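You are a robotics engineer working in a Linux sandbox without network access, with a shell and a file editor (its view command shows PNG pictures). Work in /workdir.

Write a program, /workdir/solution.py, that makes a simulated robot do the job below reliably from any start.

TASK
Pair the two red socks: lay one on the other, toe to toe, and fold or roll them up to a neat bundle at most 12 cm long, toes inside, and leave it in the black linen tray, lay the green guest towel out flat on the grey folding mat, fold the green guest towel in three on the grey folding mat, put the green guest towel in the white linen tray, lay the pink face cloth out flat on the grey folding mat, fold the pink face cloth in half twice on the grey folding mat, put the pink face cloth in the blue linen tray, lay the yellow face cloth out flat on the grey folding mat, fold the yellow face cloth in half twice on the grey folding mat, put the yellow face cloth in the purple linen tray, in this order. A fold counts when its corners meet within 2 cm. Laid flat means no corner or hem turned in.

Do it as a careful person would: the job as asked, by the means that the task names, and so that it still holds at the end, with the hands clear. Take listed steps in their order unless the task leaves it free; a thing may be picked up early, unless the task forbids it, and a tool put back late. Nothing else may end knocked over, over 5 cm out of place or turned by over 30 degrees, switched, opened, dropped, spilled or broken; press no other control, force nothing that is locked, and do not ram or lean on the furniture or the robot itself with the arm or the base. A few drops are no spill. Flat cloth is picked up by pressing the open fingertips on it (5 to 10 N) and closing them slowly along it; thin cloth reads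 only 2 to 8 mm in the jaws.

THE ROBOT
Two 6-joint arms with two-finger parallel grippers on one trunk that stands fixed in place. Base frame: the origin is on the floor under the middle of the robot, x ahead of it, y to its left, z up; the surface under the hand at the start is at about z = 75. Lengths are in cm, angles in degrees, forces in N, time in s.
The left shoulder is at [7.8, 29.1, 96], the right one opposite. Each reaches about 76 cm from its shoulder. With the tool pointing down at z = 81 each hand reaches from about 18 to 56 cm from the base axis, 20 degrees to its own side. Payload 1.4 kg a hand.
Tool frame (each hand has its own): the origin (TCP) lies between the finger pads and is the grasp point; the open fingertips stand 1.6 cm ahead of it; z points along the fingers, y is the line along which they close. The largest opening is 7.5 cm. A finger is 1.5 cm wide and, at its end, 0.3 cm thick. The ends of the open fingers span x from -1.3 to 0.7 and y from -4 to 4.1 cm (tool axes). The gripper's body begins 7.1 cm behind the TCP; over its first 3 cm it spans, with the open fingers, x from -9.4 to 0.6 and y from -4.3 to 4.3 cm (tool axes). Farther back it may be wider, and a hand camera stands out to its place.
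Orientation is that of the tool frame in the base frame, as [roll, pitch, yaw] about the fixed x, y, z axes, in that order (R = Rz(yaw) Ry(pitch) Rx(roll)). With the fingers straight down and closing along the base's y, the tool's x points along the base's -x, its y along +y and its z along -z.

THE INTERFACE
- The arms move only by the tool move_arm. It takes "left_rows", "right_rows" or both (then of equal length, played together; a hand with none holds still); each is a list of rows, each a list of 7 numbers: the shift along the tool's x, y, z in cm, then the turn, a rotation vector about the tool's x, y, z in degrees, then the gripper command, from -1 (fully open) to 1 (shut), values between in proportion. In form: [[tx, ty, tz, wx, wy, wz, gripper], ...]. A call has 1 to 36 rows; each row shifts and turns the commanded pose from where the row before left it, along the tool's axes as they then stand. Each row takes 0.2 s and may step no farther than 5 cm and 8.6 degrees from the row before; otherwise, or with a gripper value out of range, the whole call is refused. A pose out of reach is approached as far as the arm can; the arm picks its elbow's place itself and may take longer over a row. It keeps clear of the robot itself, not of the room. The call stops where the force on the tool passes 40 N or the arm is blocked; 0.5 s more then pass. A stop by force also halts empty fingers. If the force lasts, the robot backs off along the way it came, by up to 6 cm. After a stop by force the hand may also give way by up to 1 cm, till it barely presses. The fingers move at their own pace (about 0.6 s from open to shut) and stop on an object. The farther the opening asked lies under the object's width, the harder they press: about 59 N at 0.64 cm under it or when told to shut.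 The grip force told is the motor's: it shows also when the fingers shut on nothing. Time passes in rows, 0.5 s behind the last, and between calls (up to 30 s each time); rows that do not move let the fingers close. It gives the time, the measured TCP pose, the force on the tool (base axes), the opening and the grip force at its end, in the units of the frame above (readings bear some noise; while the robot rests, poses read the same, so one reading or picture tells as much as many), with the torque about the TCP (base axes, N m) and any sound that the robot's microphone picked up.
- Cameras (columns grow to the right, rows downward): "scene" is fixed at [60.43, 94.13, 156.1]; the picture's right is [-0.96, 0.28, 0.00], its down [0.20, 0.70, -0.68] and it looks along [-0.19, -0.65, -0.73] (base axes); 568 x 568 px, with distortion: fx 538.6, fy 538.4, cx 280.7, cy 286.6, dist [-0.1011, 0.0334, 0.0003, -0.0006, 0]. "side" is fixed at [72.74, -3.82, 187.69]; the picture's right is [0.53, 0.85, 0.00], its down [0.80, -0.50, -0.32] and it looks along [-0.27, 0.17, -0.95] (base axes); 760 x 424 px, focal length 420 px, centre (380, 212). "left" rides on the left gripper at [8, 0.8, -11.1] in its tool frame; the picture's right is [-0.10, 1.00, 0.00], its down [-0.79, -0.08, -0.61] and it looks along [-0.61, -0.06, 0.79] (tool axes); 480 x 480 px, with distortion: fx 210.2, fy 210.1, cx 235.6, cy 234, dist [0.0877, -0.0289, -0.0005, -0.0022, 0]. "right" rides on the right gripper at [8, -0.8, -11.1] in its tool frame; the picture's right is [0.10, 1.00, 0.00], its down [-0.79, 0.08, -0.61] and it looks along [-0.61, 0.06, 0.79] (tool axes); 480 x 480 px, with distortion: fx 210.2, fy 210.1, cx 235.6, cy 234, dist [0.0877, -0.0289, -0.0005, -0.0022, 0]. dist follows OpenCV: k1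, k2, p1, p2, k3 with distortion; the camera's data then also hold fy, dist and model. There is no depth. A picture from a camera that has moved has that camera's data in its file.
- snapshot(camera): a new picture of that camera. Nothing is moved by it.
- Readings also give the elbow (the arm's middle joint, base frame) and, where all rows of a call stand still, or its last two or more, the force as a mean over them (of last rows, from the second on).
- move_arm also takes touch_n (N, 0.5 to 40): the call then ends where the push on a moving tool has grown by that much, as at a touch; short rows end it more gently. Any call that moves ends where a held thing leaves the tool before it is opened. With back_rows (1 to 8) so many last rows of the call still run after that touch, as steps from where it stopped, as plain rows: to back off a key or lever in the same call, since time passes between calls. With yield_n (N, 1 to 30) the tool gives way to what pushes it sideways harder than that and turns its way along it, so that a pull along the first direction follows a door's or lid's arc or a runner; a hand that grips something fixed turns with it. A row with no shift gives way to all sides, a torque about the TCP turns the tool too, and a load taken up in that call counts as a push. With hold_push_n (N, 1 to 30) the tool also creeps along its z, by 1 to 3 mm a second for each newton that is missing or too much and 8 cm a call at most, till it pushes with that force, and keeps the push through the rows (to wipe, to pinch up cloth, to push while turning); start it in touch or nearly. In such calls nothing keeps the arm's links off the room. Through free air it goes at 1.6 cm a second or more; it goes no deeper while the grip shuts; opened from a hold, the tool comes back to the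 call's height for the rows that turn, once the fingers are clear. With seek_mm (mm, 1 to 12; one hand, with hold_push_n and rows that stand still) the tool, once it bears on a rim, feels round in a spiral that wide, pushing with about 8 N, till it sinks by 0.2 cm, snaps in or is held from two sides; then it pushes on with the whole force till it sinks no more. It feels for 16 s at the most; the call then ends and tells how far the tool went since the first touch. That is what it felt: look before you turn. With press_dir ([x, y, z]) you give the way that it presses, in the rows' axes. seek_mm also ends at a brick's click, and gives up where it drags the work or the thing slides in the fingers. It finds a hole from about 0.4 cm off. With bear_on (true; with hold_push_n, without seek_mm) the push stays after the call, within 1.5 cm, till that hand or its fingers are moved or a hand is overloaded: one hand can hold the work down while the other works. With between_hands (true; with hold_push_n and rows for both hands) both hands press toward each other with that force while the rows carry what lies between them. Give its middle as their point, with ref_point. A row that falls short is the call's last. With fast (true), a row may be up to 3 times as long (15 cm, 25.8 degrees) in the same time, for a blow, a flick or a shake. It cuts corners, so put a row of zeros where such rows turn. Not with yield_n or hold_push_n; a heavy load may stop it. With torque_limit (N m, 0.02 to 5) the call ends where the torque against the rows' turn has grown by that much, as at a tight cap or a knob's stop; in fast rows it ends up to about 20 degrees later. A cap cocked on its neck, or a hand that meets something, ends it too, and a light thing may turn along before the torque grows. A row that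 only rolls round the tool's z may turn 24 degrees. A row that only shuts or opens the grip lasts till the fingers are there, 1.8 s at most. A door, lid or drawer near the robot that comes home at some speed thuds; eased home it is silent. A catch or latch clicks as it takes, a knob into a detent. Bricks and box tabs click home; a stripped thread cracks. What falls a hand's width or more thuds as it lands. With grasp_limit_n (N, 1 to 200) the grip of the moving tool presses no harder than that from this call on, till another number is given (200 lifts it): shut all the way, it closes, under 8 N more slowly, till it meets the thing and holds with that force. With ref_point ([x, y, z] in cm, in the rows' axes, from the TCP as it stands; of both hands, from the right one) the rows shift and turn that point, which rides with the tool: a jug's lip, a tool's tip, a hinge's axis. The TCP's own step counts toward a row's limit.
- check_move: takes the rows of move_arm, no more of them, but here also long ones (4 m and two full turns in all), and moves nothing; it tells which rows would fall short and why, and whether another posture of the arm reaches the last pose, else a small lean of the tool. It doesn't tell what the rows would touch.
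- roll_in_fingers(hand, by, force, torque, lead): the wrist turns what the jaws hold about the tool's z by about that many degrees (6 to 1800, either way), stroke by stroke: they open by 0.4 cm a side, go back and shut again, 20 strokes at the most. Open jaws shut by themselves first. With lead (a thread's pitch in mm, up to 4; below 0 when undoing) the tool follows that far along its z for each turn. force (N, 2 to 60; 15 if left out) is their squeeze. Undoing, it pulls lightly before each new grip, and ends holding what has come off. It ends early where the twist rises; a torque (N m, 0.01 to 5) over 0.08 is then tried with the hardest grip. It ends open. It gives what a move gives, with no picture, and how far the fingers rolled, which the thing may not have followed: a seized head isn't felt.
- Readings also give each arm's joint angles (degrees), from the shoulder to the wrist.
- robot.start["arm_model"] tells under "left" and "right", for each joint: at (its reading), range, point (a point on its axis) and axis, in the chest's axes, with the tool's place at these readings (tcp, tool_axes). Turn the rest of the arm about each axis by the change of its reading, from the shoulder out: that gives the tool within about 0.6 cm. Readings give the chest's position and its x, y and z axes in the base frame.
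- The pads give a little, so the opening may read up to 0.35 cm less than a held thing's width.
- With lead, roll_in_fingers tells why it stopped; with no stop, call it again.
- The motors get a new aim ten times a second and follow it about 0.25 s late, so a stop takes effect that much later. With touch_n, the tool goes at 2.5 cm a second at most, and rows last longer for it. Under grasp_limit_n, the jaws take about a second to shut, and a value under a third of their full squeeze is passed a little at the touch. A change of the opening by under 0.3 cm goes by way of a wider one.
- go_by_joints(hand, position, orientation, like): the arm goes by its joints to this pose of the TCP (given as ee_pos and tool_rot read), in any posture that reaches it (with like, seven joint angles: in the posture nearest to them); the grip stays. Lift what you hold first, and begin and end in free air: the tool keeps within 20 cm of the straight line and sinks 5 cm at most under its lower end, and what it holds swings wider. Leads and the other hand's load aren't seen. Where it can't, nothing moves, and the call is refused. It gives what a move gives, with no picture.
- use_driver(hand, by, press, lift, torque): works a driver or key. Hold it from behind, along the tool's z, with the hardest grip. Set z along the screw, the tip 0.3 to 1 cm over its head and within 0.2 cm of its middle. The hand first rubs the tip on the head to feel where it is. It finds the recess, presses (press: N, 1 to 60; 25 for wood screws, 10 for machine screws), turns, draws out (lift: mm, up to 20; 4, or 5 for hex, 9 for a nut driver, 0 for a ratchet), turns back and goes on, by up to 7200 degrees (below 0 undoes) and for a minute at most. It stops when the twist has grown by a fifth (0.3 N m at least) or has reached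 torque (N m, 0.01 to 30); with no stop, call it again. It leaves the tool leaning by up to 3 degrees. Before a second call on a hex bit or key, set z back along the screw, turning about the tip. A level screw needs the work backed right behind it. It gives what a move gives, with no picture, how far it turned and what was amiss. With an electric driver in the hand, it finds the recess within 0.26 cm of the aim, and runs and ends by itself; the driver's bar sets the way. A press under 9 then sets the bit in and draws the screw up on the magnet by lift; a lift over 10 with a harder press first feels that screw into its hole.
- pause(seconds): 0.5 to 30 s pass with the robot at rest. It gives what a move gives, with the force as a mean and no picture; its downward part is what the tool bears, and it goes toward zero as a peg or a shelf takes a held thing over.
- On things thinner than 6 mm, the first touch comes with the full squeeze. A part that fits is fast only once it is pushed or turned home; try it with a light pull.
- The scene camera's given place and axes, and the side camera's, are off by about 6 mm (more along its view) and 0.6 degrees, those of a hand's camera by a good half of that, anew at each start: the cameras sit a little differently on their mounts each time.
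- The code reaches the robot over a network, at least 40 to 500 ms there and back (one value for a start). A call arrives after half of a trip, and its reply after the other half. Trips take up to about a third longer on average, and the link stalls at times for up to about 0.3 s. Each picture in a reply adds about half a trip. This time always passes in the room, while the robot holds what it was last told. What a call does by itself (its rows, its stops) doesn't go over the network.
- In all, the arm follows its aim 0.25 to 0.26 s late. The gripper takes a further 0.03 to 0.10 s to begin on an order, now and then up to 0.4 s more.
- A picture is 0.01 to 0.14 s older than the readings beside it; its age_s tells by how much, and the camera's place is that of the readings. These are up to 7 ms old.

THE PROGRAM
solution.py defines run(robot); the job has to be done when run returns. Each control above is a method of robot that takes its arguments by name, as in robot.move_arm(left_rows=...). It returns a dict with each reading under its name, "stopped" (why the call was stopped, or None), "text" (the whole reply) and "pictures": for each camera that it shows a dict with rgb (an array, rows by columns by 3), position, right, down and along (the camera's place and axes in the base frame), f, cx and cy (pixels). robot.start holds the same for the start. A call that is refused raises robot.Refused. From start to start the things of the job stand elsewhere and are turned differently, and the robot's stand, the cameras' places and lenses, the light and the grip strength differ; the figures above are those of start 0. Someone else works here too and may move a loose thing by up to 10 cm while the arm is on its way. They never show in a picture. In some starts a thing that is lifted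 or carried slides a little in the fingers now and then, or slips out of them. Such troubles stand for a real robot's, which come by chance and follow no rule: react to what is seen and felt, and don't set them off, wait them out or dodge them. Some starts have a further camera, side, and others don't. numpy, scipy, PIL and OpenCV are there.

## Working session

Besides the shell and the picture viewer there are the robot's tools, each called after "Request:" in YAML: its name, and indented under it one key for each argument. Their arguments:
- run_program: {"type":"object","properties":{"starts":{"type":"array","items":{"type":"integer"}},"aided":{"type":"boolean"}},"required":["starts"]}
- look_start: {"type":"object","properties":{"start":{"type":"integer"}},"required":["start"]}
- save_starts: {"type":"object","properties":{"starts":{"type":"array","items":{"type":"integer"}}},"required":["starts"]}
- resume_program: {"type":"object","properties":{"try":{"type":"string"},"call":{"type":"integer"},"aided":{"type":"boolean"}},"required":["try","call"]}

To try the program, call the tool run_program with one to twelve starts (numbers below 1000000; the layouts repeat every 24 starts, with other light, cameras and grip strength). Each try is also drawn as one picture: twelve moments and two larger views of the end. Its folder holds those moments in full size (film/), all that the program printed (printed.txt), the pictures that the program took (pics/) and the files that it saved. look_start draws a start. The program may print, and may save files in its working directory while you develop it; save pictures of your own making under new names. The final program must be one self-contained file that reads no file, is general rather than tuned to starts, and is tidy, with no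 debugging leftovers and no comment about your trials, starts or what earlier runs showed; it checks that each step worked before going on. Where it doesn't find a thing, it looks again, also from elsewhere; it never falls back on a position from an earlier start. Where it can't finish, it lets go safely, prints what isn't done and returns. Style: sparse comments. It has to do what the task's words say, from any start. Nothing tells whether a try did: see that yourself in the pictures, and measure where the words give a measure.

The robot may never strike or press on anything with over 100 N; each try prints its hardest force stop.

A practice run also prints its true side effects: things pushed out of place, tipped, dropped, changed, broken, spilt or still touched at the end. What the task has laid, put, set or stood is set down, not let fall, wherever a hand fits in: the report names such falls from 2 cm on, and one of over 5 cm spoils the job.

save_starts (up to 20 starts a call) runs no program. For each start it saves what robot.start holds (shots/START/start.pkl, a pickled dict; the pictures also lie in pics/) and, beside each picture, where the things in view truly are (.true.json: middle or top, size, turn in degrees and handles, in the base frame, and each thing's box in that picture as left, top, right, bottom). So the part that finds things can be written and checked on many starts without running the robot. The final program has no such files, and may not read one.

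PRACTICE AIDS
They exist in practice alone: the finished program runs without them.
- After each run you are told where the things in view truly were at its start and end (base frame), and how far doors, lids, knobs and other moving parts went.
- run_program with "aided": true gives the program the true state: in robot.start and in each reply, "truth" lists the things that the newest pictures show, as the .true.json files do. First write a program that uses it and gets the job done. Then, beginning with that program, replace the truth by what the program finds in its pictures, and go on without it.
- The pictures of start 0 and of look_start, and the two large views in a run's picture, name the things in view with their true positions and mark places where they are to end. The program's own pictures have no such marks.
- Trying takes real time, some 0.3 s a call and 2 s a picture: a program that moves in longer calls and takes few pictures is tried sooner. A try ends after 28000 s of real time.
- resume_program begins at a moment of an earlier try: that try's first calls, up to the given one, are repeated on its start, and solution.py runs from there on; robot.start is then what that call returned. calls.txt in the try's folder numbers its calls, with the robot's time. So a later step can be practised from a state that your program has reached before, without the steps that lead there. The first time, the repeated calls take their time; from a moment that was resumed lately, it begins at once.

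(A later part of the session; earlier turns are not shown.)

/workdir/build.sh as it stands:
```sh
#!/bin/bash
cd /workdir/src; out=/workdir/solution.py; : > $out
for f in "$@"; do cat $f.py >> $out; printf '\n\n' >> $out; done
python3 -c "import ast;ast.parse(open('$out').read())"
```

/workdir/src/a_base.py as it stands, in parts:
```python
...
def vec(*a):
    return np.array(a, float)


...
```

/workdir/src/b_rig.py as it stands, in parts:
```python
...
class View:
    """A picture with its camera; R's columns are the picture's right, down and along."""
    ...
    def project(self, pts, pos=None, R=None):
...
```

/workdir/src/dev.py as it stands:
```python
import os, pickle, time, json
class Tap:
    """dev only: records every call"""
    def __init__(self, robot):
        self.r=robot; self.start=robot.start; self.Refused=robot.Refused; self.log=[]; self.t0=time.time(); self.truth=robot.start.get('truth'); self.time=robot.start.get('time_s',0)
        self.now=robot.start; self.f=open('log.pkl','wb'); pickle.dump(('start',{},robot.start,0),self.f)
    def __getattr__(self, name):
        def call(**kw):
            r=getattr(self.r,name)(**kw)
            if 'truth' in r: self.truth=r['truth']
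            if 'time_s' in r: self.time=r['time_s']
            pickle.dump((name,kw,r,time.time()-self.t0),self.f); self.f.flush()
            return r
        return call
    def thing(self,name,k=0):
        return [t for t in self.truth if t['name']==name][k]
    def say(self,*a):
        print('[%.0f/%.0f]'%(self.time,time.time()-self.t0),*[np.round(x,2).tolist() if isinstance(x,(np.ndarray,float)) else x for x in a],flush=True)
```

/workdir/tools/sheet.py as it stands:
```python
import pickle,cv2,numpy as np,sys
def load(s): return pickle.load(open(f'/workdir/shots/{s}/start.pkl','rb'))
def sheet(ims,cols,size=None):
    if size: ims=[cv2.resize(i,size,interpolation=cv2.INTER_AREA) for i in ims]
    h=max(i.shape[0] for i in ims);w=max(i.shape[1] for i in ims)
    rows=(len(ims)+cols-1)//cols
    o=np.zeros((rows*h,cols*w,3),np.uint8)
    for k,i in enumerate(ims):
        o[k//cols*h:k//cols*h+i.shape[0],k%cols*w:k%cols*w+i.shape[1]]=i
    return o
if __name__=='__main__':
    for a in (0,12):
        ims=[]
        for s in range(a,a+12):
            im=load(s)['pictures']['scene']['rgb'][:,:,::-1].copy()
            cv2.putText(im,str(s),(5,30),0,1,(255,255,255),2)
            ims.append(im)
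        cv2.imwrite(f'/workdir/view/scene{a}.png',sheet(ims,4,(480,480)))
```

Request:
run_program:
  starts: [0,2,17,19,7,13]
  aided: true

```text
start 0: the program ran to its end; ended at 78 s after 53 calls; force stops 0; side effects: none; picture: runs/004_start0/film.png
truly, at the start (base frame, cm): linen sock top [71.2, 40.1, 75.4], turned 102.0 degrees; red sock middle [26.3, 3.8, 75.7], its own corners (two of the hem, then the upper outer ends) [[18.8, -8.7, 75.8], [32.4, 1.3, 75.8], [29.8, 18.6, 75.8], [24.3, 17.4, 76.0]], the middle of its top edge [25.0, 1.2, 75.4], 100% lying open; red sock middle [43.6, 9.7, 75.7], its own corners (two of the hem, then the upper outer ends) [[37.6, -3.5, 75.8], [50.0, 7.9, 75.8], [45.6, 24.8, 75.8], [40.2, 23.1, 76.0]], the middle of its top edge [42.7, 7.0, 75.4], 100% lying open; green guest towel middle [63.0, 19.0, 77.6], its own corners [[64.6, 26.9, 75.3], [71.3, 18.8, 75.7], [54.6, 8.6, 75.4], [66.5, 24.7, 80.6]], 22% lying open; grey folding mat top [34.0, 7.2, 75.3], turned 90.0 degrees; linen towel top [33.0, 38.7, 75.4], turned -90.0 degrees; pink face cloth middle [30.8, -25.2, 77.0], its own corners [[24.7, -19.0, 76.2], [28.1, -26.4, 75.3], [23.2, -33.8, 75.7], [28.0, -17.8, 75.8]], 31% lying open; linen pink top [26.0, 57.1, 75.4], turned -94.0 degrees; yellow face cloth middle [63.2, -6.9, 76.8], its own corners [[72.9, -8.3, 77.5], [67.7, -13.6, 75.3], [55.5, -17.0, 77.1], [69.3, -1.5, 75.3]], 31% lying open; linen yellow top [44.0, 56.4, 75.4], turned -90.0 degrees; white linen tray middle [33.0, 38.7, 76.5], turned -90.0 degrees
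truly, at the end (base frame, cm): linen sock top [71.2, 40.1, 75.4], turned 102.0 degrees; red sock middle [26.3, 3.8, 75.7], its own corners (two of the hem, then the upper outer ends) [[18.8, -8.7, 75.8], [32.4, 1.3, 75.8], [29.8, 18.6, 75.8], [24.3, 17.4, 76.0]], the middle of its top edge [25.0, 1.2, 75.4], 100% lying open; red sock middle [43.6, 9.7, 75.7], its own corners (two of the hem, then the upper outer ends) [[37.6, -3.5, 75.8], [50.0, 7.9, 75.8], [45.6, 24.8, 75.8], [40.2, 23.1, 76.0]], the middle of its top edge [42.7, 7.0, 75.4], 100% lying open; green guest towel middle [63.0, 19.0, 77.6], its own corners [[64.6, 26.9, 75.3], [71.3, 18.8, 75.7], [54.6, 8.6, 75.4], [66.5, 24.7, 80.6]], 22% lying open; grey folding mat top [34.0, 7.2, 75.3], turned 90.0 degrees; linen towel top [33.0, 38.7, 75.4], turned -90.0 degrees; pink face cloth middle [30.8, -25.2, 77.0], its own corners [[24.7, -19.0, 76.2], [28.1, -26.4, 75.3], [23.2, -33.8, 75.7], [28.0, -17.8, 75.8]], 31% lying open; linen pink top [26.0, 57.1, 75.4], turned -94.0 degrees; yellow face cloth middle [63.2, -6.9, 76.8], its own corners [[72.9, -8.3, 77.5], [67.7, -13.6, 75.3], [55.5, -17.0, 77.1], [69.3, -1.5, 75.3]], 31% lying open; linen yellow top [44.0, 56.4, 75.4], turned -90.0 degrees; blue linen tray middle [26.0, 57.1, 76.5], turned -94.0 degrees; white linen tray middle [33.0, 38.7, 76.5], turned -90.0 degrees; address label middle [37.5, 73.0, 82.5], turned -90.0 degrees; purple linen tray middle [44.0, 56.4, 76.5], turned -90.0 degrees; label feeder middle [40.1, 73.0, 78.7], turned -90.0 degrees
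begin 8216.607565641403
[7/9] left None [30.07, 10.13, 100.0] [-0.21, -0.01, 0.11] [0.3, -0.14, -0.26]
[9/12] left None [31.05, 14.54, 84.0] [-0.07, -0.4, 0.23] [-0.19, 0.1, -0.03]
[13/16] left None [42.47, -6.03, 88.0] [0.13, 0.07, 0.1] [-0.19, 0.19, -0.39]
[16/21] left None [34.28, 6.72, 100.0] [-0.03, 0.01, -0.03] [-0.18, 0.0, 0.2]
[19/24] left None [33.64, 22.4, 95.0] [-0.22, 0.04, -0.1] [-0.16, 0.19, -0.15]
[21/29] left None [29.06, 20.28, 88.0] [-0.13, 0.09, -0.05] [0.2, 0.29, -0.1]
[23/32] left None [25.07, 20.64, 84.0] [-0.05, 0.01, -0.11] [0.18, 0.24, 0.33]
[26/38] left None [22.36, 18.24, 84.0] [-0.14, 0.01, -0.06] [-0.01, 0.26, 0.13]
[30/41] left None [32.68, 13.94, 100.0] [-0.11, -0.12, -0.16] [0.23, 0.16, -0.32]
[32/44] left None [32.2, -9.35, 88.0] [-0.1, 0.16, 0.15] [0.01, -0.15, -0.16]
[35/49] left None [26.51, 11.94, 84.0] [-0.28, -0.22, -0.06] [-0.34, 0.05, 0.01]
[42/57] right None [31.6, 6.39, 100.0] [-0.05, 0.05, -0.12] [0.1, 0.0, 0.13]
[44/61] right None [29.08, -9.2, 100.0] [-0.16, 0.07, -0.16] [-0.23, 0.14, -0.42]
[47/64] right None [28.11, 0.3, 84.0] [-0.17, -0.2, 0.1] [-0.33, -0.08, -0.21]
[49/68] right None [34.84, 3.05, 88.0] [-0.16, -0.05, 0.12] [-0.17, -0.01, -0.35]
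[52/72] right None [22.65, -9.8, 88.0] [0.03, -0.1, -0.1] [-0.26, 0.23, -0.21]
[56/77] right None [37.64, 7.24, 100.0] [-0.03, 0.02, 0.01] [0.02, -0.12, 0.16]
[59/82] right None [26.8, 4.08, 95.0] [-0.05, 0.01, 0.02] [0.05, 0.12, -0.06]
[64/90] right None [34.66, 2.99, 88.0] [-0.11, 0.04, 0.07] [0.04, 0.11, -0.2]
[67/94] right None [34.06, 8.06, 88.0] [-0.03, 0.03, 0.1] [-0.17, 0.14, 0.14]
[70/99] right None [46.09, -5.96, 84.0] [-0.07, 0.03, -0.01] [-0.07, -0.29, -0.07]
[73/102] right None [37.35, -1.32, 84.0] [0.04, 0.01, 0.08] [-0.05, -0.12, -0.45]
end 8323.71676826477

start 2: the program ran to its end; ended at 63 s after 53 calls; force stops 0; side effects: none; picture: runs/004_start2/film.png
truly, at the start (base frame, cm): linen sock top [67.1, 10.3, 75.4], turned 88.0 degrees; red sock middle [27.5, -12.9, 75.7], its own corners (two of the hem, then the upper outer ends) [[19.4, -25.0, 75.8], [33.5, -15.7, 75.8], [31.9, 1.7, 75.8], [26.3, 0.8, 76.0]], the middle of its top edge [26.2, -15.4, 75.4], 100% lying open; red sock middle [43.4, -18.2, 75.7], its own corners (two of the hem, then the upper outer ends) [[37.3, -31.5, 75.8], [49.8, -20.1, 75.8], [45.4, -3.1, 75.9], [40.0, -4.9, 76.0]], the middle of its top edge [42.5, -20.9, 75.4], 100% lying open; green guest towel middle [61.5, -11.6, 77.9], its own corners [[62.5, -4.4, 75.3], [69.8, -11.3, 75.8], [54.2, -22.7, 75.4], [65.0, -6.0, 80.0]], 21% lying open; grey folding mat top [34.0, -17.8, 75.3], turned 90.0 degrees; linen towel top [33.0, 13.7, 75.4], turned -90.0 degrees; pink face cloth middle [41.8, -49.9, 77.0], its own corners [[34.7, -44.4, 76.1], [39.0, -52.0, 75.3], [37.7, -60.7, 75.3], [37.8, -42.9, 76.4]], 30% lying open; linen pink top [26.0, 31.4, 75.4], turned -90.0 degrees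; yellow face cloth middle [59.5, -39.8, 76.9], its own corners [[67.6, -33.6, 77.5], [67.4, -42.6, 76.5], [61.3, -52.6, 76.8], [58.9, -31.2, 75.3]], 32% lying open; linen yellow top [45.2, 31.9, 75.4], turned -87.0 degrees; white linen tray middle [33.0, 13.7, 76.5], turned -90.0 degrees; blue linen tray middle [26.0, 31.4, 76.5], turned -90.0 degrees; purple linen tray middle [45.2, 31.9, 76.5], turned -87.0 degrees
truly, at the end (base frame, cm): linen sock top [67.1, 10.3, 75.4], turned 88.0 degrees; red sock middle [27.5, -12.9, 75.7], its own corners (two of the hem, then the upper outer ends) [[19.4, -25.0, 75.8], [33.5, -15.7, 75.8], [31.9, 1.7, 75.8], [26.3, 0.8, 76.0]], the middle of its top edge [26.2, -15.4, 75.4], 100% lying open; red sock middle [43.4, -18.2, 75.7], its own corners (two of the hem, then the upper outer ends) [[37.3, -31.5, 75.8], [49.8, -20.1, 75.8], [45.4, -3.1, 75.9], [40.0, -4.9, 76.0]], the middle of its top edge [42.5, -20.9, 75.4], 100% lying open; green guest towel middle [61.5, -11.6, 77.9], its own corners [[62.5, -4.4, 75.3], [69.8, -11.3, 75.8], [54.2, -22.7, 75.4], [65.0, -6.0, 80.0]], 21% lying open; grey folding mat top [34.0, -17.8, 75.3], turned 90.0 degrees; linen towel top [33.0, 13.7, 75.4], turned -90.0 degrees; pink face cloth middle [41.8, -49.9, 77.0], its own corners [[34.7, -44.4, 76.1], [39.0, -52.0, 75.3], [37.7, -60.7, 75.3], [37.8, -42.9, 76.4]], 30% lying open; linen pink top [26.0, 31.4, 75.4], turned -90.0 degrees; yellow face cloth middle [59.5, -39.8, 76.9], its own corners [[67.6, -33.6, 77.5], [67.4, -42.6, 76.5], [61.3, -52.6, 76.8], [58.9, -31.2, 75.3]], 32% lying open; linen yellow top [45.2, 31.9, 75.4], turned -87.0 degrees; white linen tray middle [33.0, 13.7, 76.5], turned -90.0 degrees; black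 linen tray middle [67.1, 10.3, 76.5], turned 88.0 degrees
truly, parts that move: brown carton right bottom flap turns from 90 (shut) to 0 (open) degrees: -0 at the start, -0 to -0 on the way, -0 at the end
begin 8219.614072322845
[7/8] left None [41.46, -0.98, 100.0] [-0.05, 0.13, 0.13] [0.09, 0.07, -0.35]
[9/12] left None [29.93, -19.65, 84.0] [0.25, 0.04, 0.08] [-0.07, 0.02, -0.28]
[12/15] left None [26.16, -11.23, 84.0] [0.13, 0.08, 0.0] [0.01, 0.06, -0.31]
[18/22] left None [41.57, -3.88, 84.0] [-0.05, -0.03, 0.05] [0.38, 0.07, -0.01]
[21/28] left None [31.86, -3.71, 100.0] [0.07, 0.05, -0.07] [-0.03, 0.07, -0.36]
[23/31] left None [46.18, -3.25, 95.0] [0.12, 0.1, 0.04] [-0.08, 0.07, 0.02]
[25/34] left None [29.43, -4.26, 88.0] [0.17, -0.11, 0.0] [0.15, -0.03, -0.07]
[26/37] left None [24.35, -3.28, 88.0] [0.09, -0.1, -0.09] [-0.01, -0.0, 0.31]
[29/40] left None [42.07, -2.22, 100.0] [-0.28, 0.23, -0.11] [0.03, -0.22, -0.22]
[32/45] left None [23.31, -1.75, 88.0] [0.04, 0.01, -0.05] [-0.21, 0.15, -0.05]
[35/49] left None [37.79, -14.09, 84.0] [-0.16, -0.04, 0.17] [0.21, 0.05, 0.27]
[39/55] right None [41.54, -20.2, 100.0] [-5.47, -6.82, 0.1] [2.39, 4.88, 13.88]
[40/58] right None [30.12, -19.1, 84.0] [3.34, -6.75, 12.81] [-1.31, -0.22, -14.2]
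[42/60] right None [45.49, -12.53, 88.0] [-11.85, -13.25, 8.82] [0.47, 10.31, -9.96]
[44/64] right None [31.36, -26.87, 100.0] [-4.14, -10.12, 6.82] [0.18, 3.84, -12.46]
[46/67] right None [47.21, -13.58, 88.0] [-12.83, -13.09, 10.37] [0.95, 9.59, 1.62]
[48/70] right None [47.89, -34.29, 100.0] [-11.95, -4.95, 5.09] [3.95, 3.33, 6.59]
[50/74] right None [47.6, -30.74, 95.0] [-12.03, -4.83, 4.97] [3.55, 3.43, 6.52]
[52/79] right None [38.25, -34.57, 100.0] [-11.79, -3.35, 5.79] [7.3, 1.09, 3.83]
[55/83] right None [39.6, -24.99, 84.0] [-12.07, -4.59, 5.3] [2.11, 3.91, 7.44]
[56/86] right None [32.87, -17.31, 88.0] [-6.88, -9.73, 2.41] [-2.35, 1.13, -16.27]
[59/90] right None [39.8, -30.03, 84.0] [-3.7, -7.16, 1.83] [-9.74, 0.92, -13.21]
end 8314.372151851654

start 17: the program ran to its end; ended at 59 s after 53 calls; force stops 0; side effects: none; picture: runs/004_start17/film.png
truly, at the start (base frame, cm): linen sock top [67.5, 3.3, 75.4], turned -131.0 degrees; red sock middle [26.9, -27.9, 75.7], its own corners (two of the hem, then the upper outer ends) [[18.6, -39.9, 75.8], [32.8, -30.9, 75.8], [31.5, -13.4, 75.8], [25.9, -14.2, 76.0]], the middle of its top edge [25.5, -30.4, 75.4], 100% lying open; red sock middle [43.8, -26.8, 75.7], its own corners (two of the hem, then the upper outer ends) [[37.1, -39.7, 75.9], [50.0, -28.9, 75.9], [46.2, -11.8, 75.9], [40.8, -13.4, 76.0]], the middle of its top edge [42.7, -29.5, 75.4], 100% lying open; green guest towel middle [61.5, -21.6, 77.9], its own corners [[62.5, -14.4, 75.3], [69.8, -21.3, 75.8], [54.2, -32.8, 75.4], [65.0, -16.0, 80.0]], 21% lying open; grey folding mat top [34.0, -27.8, 75.3], turned 90.0 degrees; linen towel top [33.0, 3.7, 75.4], turned -90.0 degrees; pink face cloth middle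 [34.3, -59.9, 77.0], its own corners [[27.6, -53.7, 76.0], [31.1, -61.5, 75.3], [30.6, -71.0, 75.4], [30.6, -52.2, 76.8]], 29% lying open; linen pink top [26.0, 21.4, 75.4], turned -90.0 degrees; yellow face cloth middle [60.6, -47.1, 76.9], its own corners [[70.2, -43.7, 77.5], [67.9, -52.5, 75.3], [54.5, -58.5, 75.3], [64.3, -41.7, 76.0]], 35% lying open; linen yellow top [45.0, 21.8, 75.4], turned -91.0 degrees; white linen tray middle [33.0, 3.7, 76.5], turned -90.0 degrees; blue linen tray middle [26.0, 21.4, 76.5], turned -90.0 degrees; purple linen tray middle [45.0, 21.8, 76.5], turned -91.0 degrees; address label middle [37.5, 38.0, 82.5], turned -90.0 degrees
truly, at the end (base frame, cm): linen sock top [67.5, 3.3, 75.4], turned -131.0 degrees; red sock middle [26.9, -27.9, 75.7], its own corners (two of the hem, then the upper outer ends) [[18.6, -39.9, 75.8], [32.8, -30.9, 75.8], [31.5, -13.4, 75.8], [25.9, -14.2, 76.0]], the middle of its top edge [25.5, -30.4, 75.4], 100% lying open; red sock middle [43.8, -26.8, 75.7], its own corners (two of the hem, then the upper outer ends) [[37.1, -39.7, 75.9], [50.0, -28.9, 75.9], [46.2, -11.8, 75.9], [40.8, -13.4, 76.0]], the middle of its top edge [42.7, -29.5, 75.4], 100% lying open; green guest towel middle [61.5, -21.6, 77.9], its own corners [[62.5, -14.4, 75.3], [69.8, -21.3, 75.8], [54.2, -32.8, 75.4], [65.0, -16.0, 80.0]], 21% lying open; grey folding mat top [34.0, -27.8, 75.3], turned 90.0 degrees; linen towel top [33.0, 3.7, 75.4], turned -90.0 degrees; pink face cloth middle [34.3, -59.9, 77.0], its own corners [[27.6, -53.7, 76.0], [31.1, -61.5, 75.3], [30.6, -71.0, 75.4], [30.6, -52.2, 76.8]], 29% lying open; linen pink top [26.0, 21.4, 75.4], turned -90.0 degrees; yellow face cloth middle [60.6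, -47.1, 76.9], its own corners [[70.2, -43.7, 77.5], [67.9, -52.5, 75.3], [54.5, -58.5, 75.3], [64.3, -41.7, 76.0]], 35% lying open; linen yellow top [45.0, 21.8, 75.4], turned -91.0 degrees; address label middle [37.5, 38.0, 82.5], turned -90.0 degrees; red tape gun middle [35.4, 52.9, 77.9], turned 2.0 degrees; label feeder middle [40.1, 38.0, 78.7], turned -90.0 degrees; brown carton right bottom flap middle [25.8, 69.5, 75.4], turned to -0.0 degrees (shut 90.0, open 0.0); brown carton back bottom flap middle [25.4, 73.0, 76.1], turned to 0.0 degrees (shut 90.0, open 0.0); blue linen tray middle [26.0, 21.4, 76.5], turned -90.0 degrees
truly, parts that move: brown carton right bottom flap turns from 90 (shut) to 0 (open) degrees: -0 at the start, -0 to -0 on the way, -0 at the end; brown carton back bottom flap turns from 90 (shut) to 0 (open) degrees: 0 at the start, 0 to 0 on the way, 0 at the end; brown carton back wall turns from 90 (shut) to 0 (open) degrees: 178 at the start, 178 to 178 on the way, 178 at the end
begin 8219.806322574615
[7/8] left None [28.93, -11.73, 100.0] [-0.06, -0.15, 0.04] [0.31, -0.04, 0.02]
[9/12] left None [22.1, -10.32, 84.0] [-0.11, -0.01, 0.03] [0.04, -0.08, -0.12]
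[12/15] left None [40.25, -12.0, 88.0] [-0.13, -0.12, -0.13] [0.05, 0.14, 0.26]
[13/19] left None [23.62, -19.53, 88.0] [-0.08, 0.12, -0.17] [-0.41, 0.17, -0.23]
[15/22] left None [41.48, -11.28, 88.0] [0.0, 0.02, 0.0] [-0.02, 0.23, 0.07]
[18/27] left None [30.33, -17.34, 95.0] [0.11, -0.01, -0.01] [-0.06, -0.04, -0.15]
[21/31] left None [26.25, -7.83, 84.0] [-0.11, -0.16, 0.07] [0.08, -0.06, 0.25]
[23/35] left None [23.69, -9.04, 100.0] [0.15, 0.01, -0.32] [-0.32, -0.06, 0.02]
[24/37] left None [26.75, -16.64, 84.0] [-0.14, -0.19, 0.02] [0.1, -0.16, 0.11]
[26/40] left None [22.88, -19.84, 88.0] [0.04, -0.03, 0.02] [-0.33, 0.27, -0.19]
[28/42] left None [37.12, -10.87, 84.0] [-0.13, -0.03, 0.07] [-0.2, 0.66, -0.17]
[33/49] right None [43.07, -45.13, 100.0] [-0.44, -0.06, 0.01] [0.03, -0.05, 0.32]
[34/51] right None [29.43, -37.37, 95.0] [0.13, -0.04, -0.01] [0.2, 0.07, 0.26]
[36/55] right None [36.52, -21.6, 88.0] [-0.09, -0.03, -0.1] [0.06, -0.41, 0.23]
[38/60] right None [22.08, -36.68, 95.0] [0.41, 0.24, -0.3] [-0.43, 0.47, -1.43]
[40/62] right None [22.07, -26.19, 100.0] [0.24, 0.52, -0.28] [-0.67, 0.42, -1.36]
[43/66] right None [47.01, -9.49, 88.0] [-0.2, 1.0, -0.45] [-0.6, -0.15, -0.99]
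[48/72] right None [22.06, -47.57, 84.0] [0.54, 0.34, -0.16] [-0.3, 0.48, -1.4]
[50/77] right None [37.33, -13.57, 95.0] [-0.34, 0.93, -0.32] [-0.02, 0.4, -1.46]
[51/80] right None [31.35, -8.68, 100.0] [-0.03, 0.57, -0.22] [-0.05, 0.69, -1.39]
[54/84] right None [45.93, -40.07, 84.0] [0.4, 1.22, -0.39] [-0.37, 0.66, -1.09]
[56/87] right None [45.85, -35.87, 95.0] [0.35, 1.03, -0.32] [-0.61, 0.18, -1.29]
end 8309.901495695114

start 19: the program ran to its end; ended at 70 s after 53 calls; force stops 0; side effects: none; picture: runs/004_start19/film.png
truly, at the start (base frame, cm): linen sock top [62.9, 57.8, 75.4], turned -178.0 degrees; red sock middle [27.0, 11.6, 75.7], its own corners (two of the hem, then the upper outer ends) [[20.2, -1.3, 75.9], [33.2, 9.4, 75.8], [29.7, 26.6, 75.9], [24.2, 25.1, 76.0]], the middle of its top edge [25.9, 8.9, 75.4], 100% lying open; red sock middle [41.9, 14.7, 75.7], its own corners (two of the hem, then the upper outer ends) [[35.6, 1.6, 75.9], [48.2, 12.8, 75.8], [44.0, 29.8, 75.8], [38.6, 28.1, 76.0]], the middle of its top edge [40.9, 12.0, 75.4], 100% lying open; green guest towel middle [66.9, 24.9, 77.6], its own corners [[72.6, 33.4, 75.3], [74.5, 22.0, 75.7], [54.6, 16.7, 75.4], [72.4, 28.7, 79.6]], 23% lying open; grey folding mat top [34.0, 17.2, 75.3], turned 90.0 degrees; linen towel top [30.8, 48.0, 75.4], turned -91.0 degrees; pink face cloth middle [31.1, -16.1, 77.4], its own corners [[24.8, -8.4, 76.1], [27.8, -17.6, 75.3], [34.7, -17.6, 79.5], [29.7, -6.2, 76.1]], 24% lying open; linen pink top [23.7, 68.3, 75.4], turned -91.0 degrees; yellow face cloth middle [57.3, -4.0, 76.9], its own corners [[66.7, -0.8, 77.3], [64.4, -8.7, 75.9], [55.7, -16.4, 76.2], [58.6, 4.4, 75.3]], 31% lying open;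 linen yellow top [43.4, 66.5, 75.4], turned -91.0 degrees; white linen tray middle [30.8, 48.0, 76.5], turned -91.0 degrees; purple linen tray middle [43.4, 66.5, 76.5], turned -91.0 degrees
truly, at the end (base frame, cm): linen sock top [62.9, 57.8, 75.4], turned -178.0 degrees; red sock middle [27.0, 11.6, 75.7], its own corners (two of the hem, then the upper outer ends) [[20.2, -1.3, 75.9], [33.2, 9.4, 75.8], [29.7, 26.6, 75.9], [24.2, 25.1, 76.0]], the middle of its top edge [25.9, 8.9, 75.4], 100% lying open; red sock middle [41.9, 14.7, 75.7], its own corners (two of the hem, then the upper outer ends) [[35.6, 1.6, 75.9], [48.2, 12.8, 75.8], [44.0, 29.8, 75.8], [38.6, 28.1, 76.0]], the middle of its top edge [40.9, 12.0, 75.4], 100% lying open; green guest towel middle [66.9, 24.9, 77.6], its own corners [[72.6, 33.4, 75.3], [74.5, 22.0, 75.7], [54.6, 16.7, 75.4], [72.4, 28.7, 79.6]], 23% lying open; grey folding mat top [34.0, 17.2, 75.3], turned 90.0 degrees; linen towel top [30.8, 48.0, 75.4], turned -91.0 degrees; pink face cloth middle [31.1, -16.1, 77.4], its own corners [[24.8, -8.4, 76.1], [27.8, -17.6, 75.3], [34.7, -17.6, 79.5], [29.7, -6.2, 76.1]], 24% lying open; linen pink top [23.7, 68.3, 75.4], turned -91.0 degrees; yellow face cloth middle [57.3, -4.0, 76.9], its own corners [[66.7, -0.8, 77.3], [64.4, -8.7, 75.9], [55.7, -16.4, 76.2], [58.6, 4.4, 75.3]], 31% lying open; linen yellow top [43.4, 66.5, 75.4], turned -91.0 degrees; white linen tray middle [30.8, 48.0, 76.5], turned -91.0 degrees; blue linen tray middle [23.7, 68.3, 76.5], turned -91.0 degrees; purple linen tray middle [43.4, 66.5, 76.5], turned -91.0 degrees; address label middle [37.5, 83.0, 82.5], turned -90.0 degrees; label feeder middle [40.1, 83.0, 78.7], turned -90.0 degrees
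begin 8216.753354549408
[6/8] left None [26.43, 34.12, 100.0] [0.07, -0.06, 0.05] [0.08, -0.11, 0.21]
[8/11] left None [32.96, 19.67, 95.0] [-0.32, 0.07, 0.02] [-0.37, -0.07, 0.13]
[10/14] left None [29.72, 27.65, 88.0] [0.05, -0.14, 0.03] [0.0, 0.2, -0.1]
[12/17] left None [45.48, 24.16, 84.0] [-0.13, -0.01, 0.07] [-0.12, -0.12, -0.01]
[16/21] left None [24.17, 17.12, 95.0] [0.11, -0.21, 0.07] [0.15, -0.02, 0.15]
[18/24] left None [43.35, 25.36, 95.0] [-0.3, 0.05, -0.03] [0.18, -0.04, -0.01]
[22/31] left None [22.3, 0.12, 100.0] [-0.01, -0.07, -0.03] [-0.27, -0.12, -0.24]
[26/37] left None [27.38, 3.38, 88.0] [-0.11, -0.05, 0.03] [0.16, -0.14, 0.13]
[30/41] left None [31.89, 9.88, 100.0] [0.04, -0.05, -0.14] [-0.04, -0.06, -0.13]
[34/47] left None [47.94, 13.39, 84.0] [-0.12, -0.06, 0.02] [0.18, 0.13, 0.21]
[36/50] left None [34.83, 30.87, 100.0] [0.2, 0.14, -0.27] [-0.33, 0.02, -0.12]
[43/58] right None [45.5, -2.11, 100.0] [-0.24, 0.01, -0.09] [-0.24, -0.17, 0.57]
[46/64] right None [37.99, 11.8, 84.0] [0.12, -0.13, 0.2] [0.54, -0.26, 0.18]
[48/67] right None [24.02, 2.24, 84.0] [-0.07, -0.01, -0.15] [0.06, 0.09, 0.09]
[50/71] right None [26.27, 3.53, 88.0] [-0.04, 0.15, 0.06] [-0.17, -0.2, -0.3]
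[53/74] right None [28.62, 10.56, 84.0] [0.06, 0.08, 0.17] [-0.18, 0.06, -0.2]
[54/77] right None [26.68, 4.04, 95.0] [0.2, 0.11, -0.06] [0.02, -0.02, 0.02]
[56/80] right None [30.5, -0.98, 88.0] [0.06, 0.02, 0.01] [0.25, 0.08, 0.2]
[59/87] right None [27.54, 0.35, 95.0] [0.15, 0.01, -0.05] [0.06, 0.13, 0.43]
[64/91] right None [45.06, 3.96, 88.0] [0.14, 0.07, 0.04] [-0.33, 0.1, 0.16]
[66/95] right None [43.39, 3.36, 88.0] [0.16, 0.08, 0.0] [0.24, -0.38, 0.2]
[68/98] right None [45.68, 4.22, 84.0] [0.38, 0.39, 0.55] [-0.29, -1.58, -0.08]
end 8316.78761434555

start 7: the program ran to its end; ended at 73 s after 53 calls; force stops 0; side effects: none; picture: runs/004_start7/film.png
truly, at the start (base frame, cm): linen sock top [65.7, 27.6, 75.4], turned -37.0 degrees; red sock middle [26.6, -8.8, 75.7], its own corners (two of the hem, then the upper outer ends) [[18.2, -20.7, 75.8], [32.5, -11.8, 75.8], [31.3, 5.6, 75.8], [25.7, 4.9, 76.0]], the middle of its top edge [25.2, -11.3, 75.4], 100% lying open; red sock middle [43.1, -11.6, 75.7], its own corners (two of the hem, then the upper outer ends) [[36.7, -24.5, 75.6], [49.4, -13.6, 75.8], [45.5, 3.4, 75.8], [40.0, 1.8, 76.0]], the middle of its top edge [42.1, -14.3, 75.4], 100% lying open; green guest towel middle [58.5, -0.9, 77.0], its own corners [[64.1, 9.4, 75.3], [68.5, -0.9, 75.9], [51.4, -9.3, 75.4], [47.0, 7.5, 75.6]], 34% lying open; grey folding mat top [34.0, -7.8, 75.3], turned 90.0 degrees; linen towel top [32.6, 23.2, 75.4], turned -91.0 degrees; pink face cloth middle [38.6, -41.1, 77.1], its own corners [[29.8, -37.6, 76.5], [35.2, -43.4, 75.3], [42.1, -40.7, 79.4], [34.2, -31.9, 76.4]], 25% lying open; linen pink top [25.4, 41.9, 75.4], turned -91.0 degrees; yellow face cloth middle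 [62.6, -32.4, 76.9], its own corners [[72.2, -31.2, 78.1], [68.3, -37.9, 75.3], [58.5, -44.5, 76.6], [66.4, -24.9, 75.3]], 31% lying open; linen yellow top [44.0, 41.4, 75.4], turned -90.0 degrees; white linen tray middle [32.6, 23.2, 76.5], turned -91.0 degrees; blue linen tray middle [25.4, 41.9, 76.5], turned -91.0 degrees; purple linen tray middle [44.0, 41.4, 76.5], turned -90.0 degrees; black linen tray middle [65.7, 27.6, 76.5], turned -37.0 degrees
truly, at the end (base frame, cm): linen sock top [65.7, 27.6, 75.4], turned -37.0 degrees; red sock middle [26.6, -8.8, 75.7], its own corners (two of the hem, then the upper outer ends) [[18.2, -20.7, 75.8], [32.5, -11.8, 75.8], [31.3, 5.6, 75.8], [25.7, 4.9, 76.0]], the middle of its top edge [25.2, -11.3, 75.4], 100% lying open; red sock middle [43.1, -11.6, 75.7], its own corners (two of the hem, then the upper outer ends) [[36.7, -24.5, 75.6], [49.4, -13.6, 75.8], [45.5, 3.4, 75.8], [40.0, 1.8, 76.0]], the middle of its top edge [42.1, -14.3, 75.4], 100% lying open; green guest towel middle [58.5, -0.9, 77.0], its own corners [[64.1, 9.4, 75.3], [68.5, -0.9, 75.9], [51.4, -9.3, 75.4], [47.0, 7.5, 75.6]], 34% lying open; grey folding mat top [34.0, -7.8, 75.3], turned 90.0 degrees; linen towel top [32.6, 23.2, 75.4], turned -91.0 degrees; pink face cloth middle [38.6, -41.1, 77.1], its own corners [[29.8, -37.6, 76.5], [35.2, -43.4, 75.3], [42.1, -40.7, 79.4], [34.2, -31.9, 76.4]], 25% lying open; linen pink top [25.4, 41.9, 75.4], turned -91.0 degrees; yellow face cloth middle [62.6, -32.4, 76.9], its own corners [[72.2, -31.2, 78.1], [68.3, -37.9, 75.3], [58.5, -44.5, 76.6], [66.4, -24.9, 75.3]], 31% lying open; linen yellow top [44.0, 41.4, 75.4], turned -90.0 degrees; blue linen tray middle [25.4, 41.9, 76.5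], turned -91.0 degrees; address label middle [37.5, 58.0, 82.5], turned -90.0 degrees; label feeder middle [40.1, 58.0, 78.7], turned -90.0 degrees; purple linen tray middle [44.0, 41.4, 76.5], turned -90.0 degrees; white linen tray middle [32.6, 23.2, 76.5], turned -91.0 degrees; red tape gun middle [35.3, 72.9, 77.9], turned 2.0 degrees
begin 8218.026403903961
[6/8] left None [32.89, 8.81, 100.0] [-0.14, -0.18, 0.52] [0.23, 0.01, -0.2]
[9/12] left None [31.87, -14.83, 88.0] [0.12, 0.0, 0.3] [0.48, -0.09, -0.01]
[12/15] left None [40.46, 6.95, 88.0] [0.13, 0.02, 0.04] [0.33, 0.02, 0.05]
[15/21] left None [35.48, -16.15, 84.0] [0.17, -0.24, 0.22] [0.44, -0.66, -0.34]
[19/26] left None [28.41, -6.18, 100.0] [0.18, -0.04, -0.29] [-0.25, -0.07, -0.17]
[22/31] left None [41.55, -14.63, 84.0] [-0.05, -0.19, 0.11] [0.56, -0.58, 0.09]
[25/35] left None [37.66, 10.4, 88.0] [0.12, -0.08, -0.2] [-0.36, 0.02, 0.12]
[27/40] left None [30.09, -11.51, 84.0] [-0.06, 0.11, 0.22] [-0.13, -0.01, 0.14]
[30/43] left None [37.91, 10.57, 95.0] [-0.11, -0.0, 0.09] [0.02, -0.5, 0.29]
[32/47] left None [41.49, 4.15, 88.0] [0.18, -0.25, 0.13] [0.51, -0.25, 0.02]
[34/50] left None [28.2, -5.01, 95.0] [0.13, -0.2, 0.12] [-0.08, -0.18, -0.5]
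[40/57] right None [38.72, -24.08, 100.0] [0.31, -0.4, -0.25] [-0.13, -0.01, 0.37]
[43/61] right None [44.09, 4.27, 84.0] [0.27, -0.24, -0.03] [0.01, -0.12, -0.12]
[45/64] right None [27.4, 1.67, 84.0] [-0.01, -0.12, 0.15] [0.15, 0.19, 0.01]
[48/71] right None [27.97, -13.94, 100.0] [-0.09, -0.05, 0.08] [0.09, 0.16, 0.07]
[51/74] right None [39.07, 10.7, 84.0] [-0.12, 0.08, -0.29] [-0.0, -0.16, -0.0]
[56/80] right None [33.96, -11.78, 84.0] [-0.14, 0.01, -0.15] [-0.21, -0.01, -0.1]
[58/83] right None [39.54, -4.45, 100.0] [0.12, -0.22, -0.01] [-0.15, 0.13, 0.54]
[60/88] right None [29.1, 5.73, 95.0] [-0.08, -0.35, 0.1] [-0.03, 0.15, -0.31]
[63/92] right None [43.4, 1.17, 84.0] [-0.13, -0.03, -0.21] [0.14, -0.04, 0.14]
[66/96] right None [40.46, -25.62, 100.0] [0.29, 0.08, 0.12] [0.32, 0.15, 0.07]
[68/100] right None [35.87, -9.17, 84.0] [-0.01, -0.03, 0.24] [-0.14, -0.33, -0.29]
end 8322.165801525116

start 13: the program ran to its end; ended at 79 s after 53 calls; force stops 0; side effects: none; picture: runs/004_start13/film.png
truly, at the start (base frame, cm): linen sock top [64.7, 34.2, 75.4], turned -98.0 degrees; red sock middle [25.4, 6.0, 75.7], its own corners (two of the hem, then the upper outer ends) [[18.9, -7.1, 75.8], [31.7, 3.9, 75.8], [27.9, 21.0, 75.8], [22.4, 19.4, 76.0]], the middle of its top edge [24.4, 3.3, 75.4], 100% lying open; red sock middle [41.3, -0.7, 75.7], its own corners (two of the hem, then the upper outer ends) [[34.7, -13.7, 75.8], [47.6, -2.8, 75.8], [43.9, 14.3, 75.8], [38.4, 12.8, 76.0]], the middle of its top edge [40.2, -3.3, 75.4], 100% lying open; green guest towel middle [59.1, 10.0, 77.7], its own corners [[61.0, 18.8, 75.3], [67.5, 10.4, 75.6], [50.9, -0.5, 75.7], [62.5, 16.3, 80.3]], 22% lying open; grey folding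 mat top [34.0, 2.2, 75.3], turned 90.0 degrees; linen towel top [33.0, 33.7, 75.4], turned -90.0 degrees; pink face cloth middle [36.1, -31.5, 77.0], its own corners [[28.5, -26.5, 76.0], [33.1, -33.5, 75.3], [30.7, -41.2, 77.1], [32.5, -22.3, 76.7]], 29% lying open; linen pink top [23.8, 53.1, 75.4], turned -89.0 degrees; yellow face cloth middle [60.9, -16.2, 76.9], its own corners [[70.7, -14.7, 76.9], [66.8, -21.4, 75.4], [56.6, -28.0, 76.3], [64.2, -8.7, 75.4]], 31% lying open; linen yellow top [42.9, 51.9, 75.4], turned -91.0 degrees; white linen tray middle [33.0, 33.7, 76.5], turned -90.0 degrees; blue linen tray middle [23.8, 53.1, 76.5], turned -89.0 degrees
truly, at the end (base frame, cm): linen sock top [64.7, 34.2, 75.4], turned -98.0 degrees; red sock middle [25.4, 6.0, 75.7], its own corners (two of the hem, then the upper outer ends) [[18.9, -7.1, 75.8], [31.7, 3.9, 75.8], [27.9, 21.0, 75.8], [22.4, 19.4, 76.0]], the middle of its top edge [24.4, 3.3, 75.4], 100% lying open; red sock middle [41.3, -0.7, 75.7], its own corners (two of the hem, then the upper outer ends) [[34.7, -13.7, 75.8], [47.6, -2.8, 75.8], [43.9, 14.3, 75.8], [38.4, 12.8, 76.0]], the middle of its top edge [40.2, -3.3, 75.4], 100% lying open; green guest towel middle [59.1, 10.0, 77.7], its own corners [[61.0, 18.8, 75.3], [67.5, 10.4, 75.6], [50.9, -0.5, 75.7], [62.5, 16.3, 80.3]], 22% lying open; grey folding mat top [34.0, 2.2, 75.3], turned 90.0 degrees; linen towel top [33.0, 33.7, 75.4], turned -90.0 degrees; pink face cloth middle [36.1, -31.5, 77.0], its own corners [[28.5, -26.5, 76.0], [33.1, -33.5, 75.3], [30.7, -41.2, 77.1], [32.5, -22.3, 76.7]], 29% lying open; linen pink top [23.8, 53.1, 75.4], turned -89.0 degrees; yellow face cloth middle [60.9, -16.2, 76.9], its own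 corners [[70.7, -14.7, 76.9], [66.8, -21.4, 75.4], [56.6, -28.0, 76.3], [64.2, -8.7, 75.4]], 31% lying open; linen yellow top [42.9, 51.9, 75.4], turned -91.0 degrees; blue linen tray middle [23.8, 53.1, 76.5], turned -89.0 degrees; white linen tray middle [33.0, 33.7, 76.5], turned -90.0 degrees; address label middle [37.5, 68.0, 82.5], turned -90.0 degrees; purple linen tray middle [42.9, 51.9, 76.5], turned -91.0 degrees; label feeder middle [40.1, 68.0, 78.7], turned -90.0 degrees
begin 8219.167609930038
[7/9] left None [32.73, 16.13, 100.0] [-0.24, 0.03, 0.08] [0.02, 0.12, -0.07]
[10/12] left None [32.72, -13.41, 88.0] [-0.17, -0.08, 0.13] [0.06, 0.06, 0.41]
[14/17] left None [26.83, 4.25, 100.0] [-0.01, -0.09, -0.14] [0.13, 0.09, -0.02]
[17/22] left None [47.69, 7.03, 88.0] [0.01, 0.03, -0.07] [-0.06, -0.16, 0.38]
[21/29] left None [46.28, 1.85, 84.0] [-0.0, -0.08, 0.04] [0.29, -0.0, 0.13]
[25/34] left None [34.49, 0.96, 88.0] [-0.04, 0.01, -0.08] [-0.23, -0.04, -0.32]
[28/38] left None [30.72, 9.83, 88.0] [-0.04, -0.17, 0.0] [-0.02, 0.2, 0.13]
[31/43] left None [39.38, -5.13, 95.0] [-0.02, 0.04, 0.04] [-0.12, -0.27, -0.36]
[35/47] left None [47.15, 7.33, 88.0] [-0.08, -0.04, 0.01] [-0.11, 0.02, -0.29]
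[38/51] left None [30.51, 13.67, 84.0] [-0.11, -0.11, -0.12] [-0.14, 0.3, -0.19]
[41/55] left None [23.11, -8.06, 88.0] [-0.06, 0.12, 0.07] [-0.09, 0.22, -0.49]
[48/63] right None [36.92, -15.87, 100.0] [-0.23, -0.21, 0.2] [-0.09, -0.0, 0.17]
[50/67] right None [30.82, -0.51, 88.0] [-0.37, -0.36, 0.17] [0.03, 0.11, -0.32]
[52/70] right None [32.93, -12.18, 84.0] [-0.11, 0.09, 0.09] [-0.03, 0.27, -0.13]
[55/75] right None [27.72, 7.49, 84.0] [-0.11, 0.08, 0.14] [-0.31, 0.23, -0.22]
[59/80] right None [47.37, -11.78, 88.0] [-0.04, 0.0, -0.07] [0.11, -0.15, -0.34]
[61/85] right None [23.7, -3.56, 84.0] [0.16, -0.02, 0.09] [-0.32, 0.11, -0.06]
[64/88] right None [24.9, 3.9, 88.0] [0.04, 0.02, 0.04] [-0.06, 0.02, 0.04]
[66/93] right None [44.7, -16.29, 88.0] [0.13, 0.25, 0.13] [0.41, 0.11, 0.14]
[70/99] right None [36.79, 2.28, 88.0] [-0.11, 0.03, -0.12] [-0.19, -0.04, 0.28]
[73/103] right None [36.44, -15.18, 95.0] [0.06, -0.04, 0.08] [0.04, 0.04, -0.42]
[75/107] right None [34.64, -5.56, 84.0] [-0.11, 0.07, 0.05] [-0.2, 0.2, -0.2]
end 8330.295725107193
```

```bash
cd /workdir/runs; ls; grep -E "^begin|^end" */printed.txt; cat *_start17/printed.txt
```

```text
003_start0
004_start0
004_start13
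004_start17
004_start19
004_start2
004_start7
004_start0/printed.txt:begin 8216.607565641403
004_start0/printed.txt:end 8323.71676826477
004_start13/printed.txt:begin 8219.167609930038
004_start13/printed.txt:end 8330.295725107193
004_start17/printed.txt:begin 8219.806322574615
004_start17/printed.txt:end 8309.901495695114
004_start19/printed.txt:begin 8216.753354549408
004_start19/printed.txt:end 8316.78761434555
004_start2/printed.txt:begin 8219.614072322845
004_start2/printed.txt:end 8314.372151851654
004_start7/printed.txt:begin 8218.026403903961
004_start7/printed.txt:end 8322.165801525116
begin 8219.806322574615
[7/8] left None [28.93, -11.73, 100.0] [-0.06, -0.15, 0.04] [0.31, -0.04, 0.02]
[9/12] left None [22.1, -10.32, 84.0] [-0.11, -0.01, 0.03] [0.04, -0.08, -0.12]
[12/15] left None [40.25, -12.0, 88.0] [-0.13, -0.12, -0.13] [0.05, 0.14, 0.26]
[13/19] left None [23.62, -19.53, 88.0] [-0.08, 0.12, -0.17] [-0.41, 0.17, -0.23]
[15/22] left None [41.48, -11.28, 88.0] [0.0, 0.02, 0.0] [-0.02, 0.23, 0.07]
[18/27] left None [30.33, -17.34, 95.0] [0.11, -0.01, -0.01] [-0.06, -0.04, -0.15]
[21/31] left None [26.25, -7.83, 84.0] [-0.11, -0.16, 0.07] [0.08, -0.06, 0.25]
[23/35] left None [23.69, -9.04, 100.0] [0.15, 0.01, -0.32] [-0.32, -0.06, 0.02]
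[24/37] left None [26.75, -16.64, 84.0] [-0.14, -0.19, 0.02] [0.1, -0.16, 0.11]
[26/40] left None [22.88, -19.84, 88.0] [0.04, -0.03, 0.02] [-0.33, 0.27, -0.19]
[28/42] left None [37.12, -10.87, 84.0] [-0.13, -0.03, 0.07] [-0.2, 0.66, -0.17]
[33/49] right None [43.07, -45.13, 100.0] [-0.44, -0.06, 0.01] [0.03, -0.05, 0.32]
[34/51] right None [29.43, -37.37, 95.0] [0.13, -0.04, -0.01] [0.2, 0.07, 0.26]
[36/55] right None [36.52, -21.6, 88.0] [-0.09, -0.03, -0.1] [0.06, -0.41, 0.23]
[38/60] right None [22.08, -36.68, 95.0] [0.41, 0.24, -0.3] [-0.43, 0.47, -1.43]
[40/62] right None [22.07, -26.19, 100.0] [0.24, 0.52, -0.28] [-0.67, 0.42, -1.36]
[43/66] right None [47.01, -9.49, 88.0] [-0.2, 1.0, -0.45] [-0.6, -0.15, -0.99]
[48/72] right None [22.06, -47.57, 84.0] [0.54, 0.34, -0.16] [-0.3, 0.48, -1.4]
[50/77] right None [37.33, -13.57, 95.0] [-0.34, 0.93, -0.32] [-0.02, 0.4, -1.46]
[51/80] right None [31.35, -8.68, 100.0] [-0.03, 0.57, -0.22] [-0.05, 0.69, -1.39]
[54/84] right None [45.93, -40.07, 84.0] [0.4, 1.22, -0.39] [-0.37, 0.66, -1.09]
[56/87] right None [45.85, -35.87, 95.0] [0.35, 1.03, -0.32] [-0.61, 0.18, -1.29]
end 8309.901495695114
```

```bash
cd /workdir; cat > tools/lg.py <<'E'
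import pickle,glob,sys
import numpy as np, cv2
sys.path.insert(0,'/workdir/tools')
from sheet import sheet
def log(run):
    out=[]
    with open(f'/workdir/runs/{run}/log.pkl','rb') as f:
        while True:
            try: out.append(pickle.load(f))
            except Exception: break
    return out
def extra(r):
    return [l for l in r['text'].split('\n') if not l.startswith(('time_s','left_','right_','chest','left joints allow','right joints allow'))]
E
python3 - <<'E'
import sys; sys.path.insert(0,'tools')
from lg import *
for run in ('004_start2','004_start17','004_start19'):
    L=log(run)
    for i,(n,kw,r,t) in enumerate(L):
        if n=='move_arm' and extra(r): print(run,i,list(kw),extra(r),r['right_joint angles'])
L=log('004_start2')
for i in (1,26,27,28,29,30,31):
    n,kw,r,t=L[i]
    if n=='move_arm':print(i,{k:len(v) for k,v in kw.items()},r['time_s'],r['right_ee_pos'],r['right_tool_rot'],r['right_joint angles'],[k for k in r if 'ee_pos' not in k][-6:])
E
```

```text
004_start2 28 ['left_rows'] ["left hand out of reach, approached as far as the arm can: row 3 (row 3: the arm can't take that pose from this posture; short by 2.9 cm and 0.0 degrees)"] [-52.0, -4.3, 0.0, 103.5, 75.8, 90.0, -2.1]
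004_start2 29 ['right_rows'] ['right hand out of reach, approached as far as the arm can: row 7 (row 7: the arm would meet the other arm; short by 4.1 cm and 7.0 degrees)'] [7.2, -2.0, 0.0, 101.7, 60.9, 96.3, 13.4]
004_start2 31 ['right_rows'] ['right hand out of reach, approached as far as the arm can: row 2 (row 2: the arm would meet the other arm; short by 3.6 cm and 7.0 degrees)'] [10.0, -5.8, 0.0, 112.3, 56.4, 98.4, 23.7]
004_start2 33 ['right_rows'] ['right hand out of reach, approached as far as the arm can: row 1 (row 1: the arm would meet the other arm; short by 4.0 cm and 3.0 degrees)'] [10.1, -5.6, 0.0, 112.2, 56.0, 98.4, 23.7]
004_start2 35 ['right_rows'] ['right hand out of reach, approached as far as the arm can: row 4 (row 4: joint 4 at its end (1 is at the shoulder); short by 2.4 cm and 2.0 degrees)'] [-13.7, -6.6, 0.0, 89.6, 87.3, 97.7, 6.3]
004_start2 38 ['right_rows'] ['right hand out of reach, approached as far as the arm can: row 4 (row 4: the arm would meet the other arm; short by 3.8 cm and 6.0 degrees)'] [8.7, -1.2, 0.0, 104.3, 62.1, 94.8, 5.4]
004_start2 40 ['right_rows'] ['right hand out of reach, approached as far as the arm can: row 3 (row 3: joint 4 at its end (1 is at the shoulder); short by 0.4 cm and 0.0 degrees)'] [-16.2, 13.4, 0.0, 72.3, 86.7, 85.2, -25.3]
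004_start2 49 ['right_rows'] ['right hand out of reach, approached as far as the arm can: row 2 (row 2: the arm would meet the other arm; short by 1.2 cm and 4.0 degrees)'] [7.7, -3.4, 0.0, 125.3, 57.6, 88.1, -4.1]
004_start17 35 ['right_rows'] ["right hand out of reach, approached as far as the arm can: row 8 (row 8: the arm would meet the robot's body; short by 0.6 cm and 2.0 degrees)"] [-19.1, -35.8, 0.0, 137.3, 54.3, 95.2, 11.0]
004_start19 53 ['right_rows'] ["right hand out of reach, approached as far as the arm can: row 1 (row 1: the arm can't take that pose from this posture; short by 2.4 cm and 0.0 degrees)"] [39.5, 72.6, 0.0, 18.3, 77.5, 85.8, 0.3]
1 {'left_rows': 12, 'right_rows': 12} 3.1 [19.94, -48.09, 100.01] [-179.8, 5.0, 130.2] [-52.0, -4.4, 0.0, 103.6, 75.8, 90.0, -2.2] ["left joints allow a turn about the tool's z of", "right joints allow a turn about the tool's z of", 'chest position', 'chest axes', 'truth', 'pictures']
26 {'left_rows': 11} 34.8 [19.96, -48.1, 100.02] [-179.8, 5.0, 130.2] [-52.0, -4.3, 0.0, 103.5, 75.8, 90.0, -2.1] ['right_elbow', "left joints allow a turn about the tool's z of", 'chest position', 'chest axes', 'truth', 'pictures']
28 {'left_rows': 17} 36.4 [19.96, -48.1, 100.02] [-179.8, 5.0, 130.2] [-52.0, -4.3, 0.0, 103.5, 75.8, 90.0, -2.1] ['right_elbow', "left joints allow a turn about the tool's z of", 'chest position', 'chest axes', 'truth', 'pictures']
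29 {'right_rows': 8} 38.6 [36.07, -27.02, 100.1] [-178.5, 20.4, 173.0] [7.2, -2.0, 0.0, 101.7, 60.9, 96.3, 13.4] ['right hand out of reach, approached as far as the arm can', "right joints allow a turn about the tool's z of", 'chest position', 'chest axes', 'truth', 'pictures']
31 {'right_rows': 5} 40.1 [33.46, -25.85, 96.81] [-179.4, 19.0, 165.2] [10.0, -5.8, 0.0, 112.3, 56.4, 98.4, 23.7] ['right hand out of reach, approached as far as the arm can', "right joints allow a turn about the tool's z of", 'chest position', 'chest axes', 'truth', 'pictures']
```

```bash
cd /workdir
cat > /tmp/t.py <<'E'
import sys; sys.path.insert(0,'/workdir/tools')
from lg import *
exec(open('/workdir/src/a_base.py').read());exec(open('/workdir/src/b_rig.py').read())
ims=[]
for run in ('004_start0','004_start17','004_start19'):
    L=log(run); m=[t for t in L[0][2]['truth'] if 'mat' in t['name']][0]['top']
    S=[(kw['camera'],r) for n,kw,r,t in L if n=='snapshot']
    for k in (0,2,5,15,18):
        c,r=S[k]; v=View(c,r['pictures'][c]); im=v.rgb[:,:,::-1].copy()
        C=[vec(m[0]+a*17,m[1]+b*21.5,75.3) for a,b in ((1,1),(1,-1),(-1,-1),(-1,1))]
        for i in range(4):
            for u in v.project(np.linspace(C[i],C[(i+1)%4],40)): cv2.circle(im,tuple(u.astype(int)),1,(0,255,0),-1)
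        ims.append(im)
cv2.imwrite('/workdir/view/a.png',sheet(ims,5,(380,380)))
E
python3 /tmp/t.py
```

```text
(no output)
```

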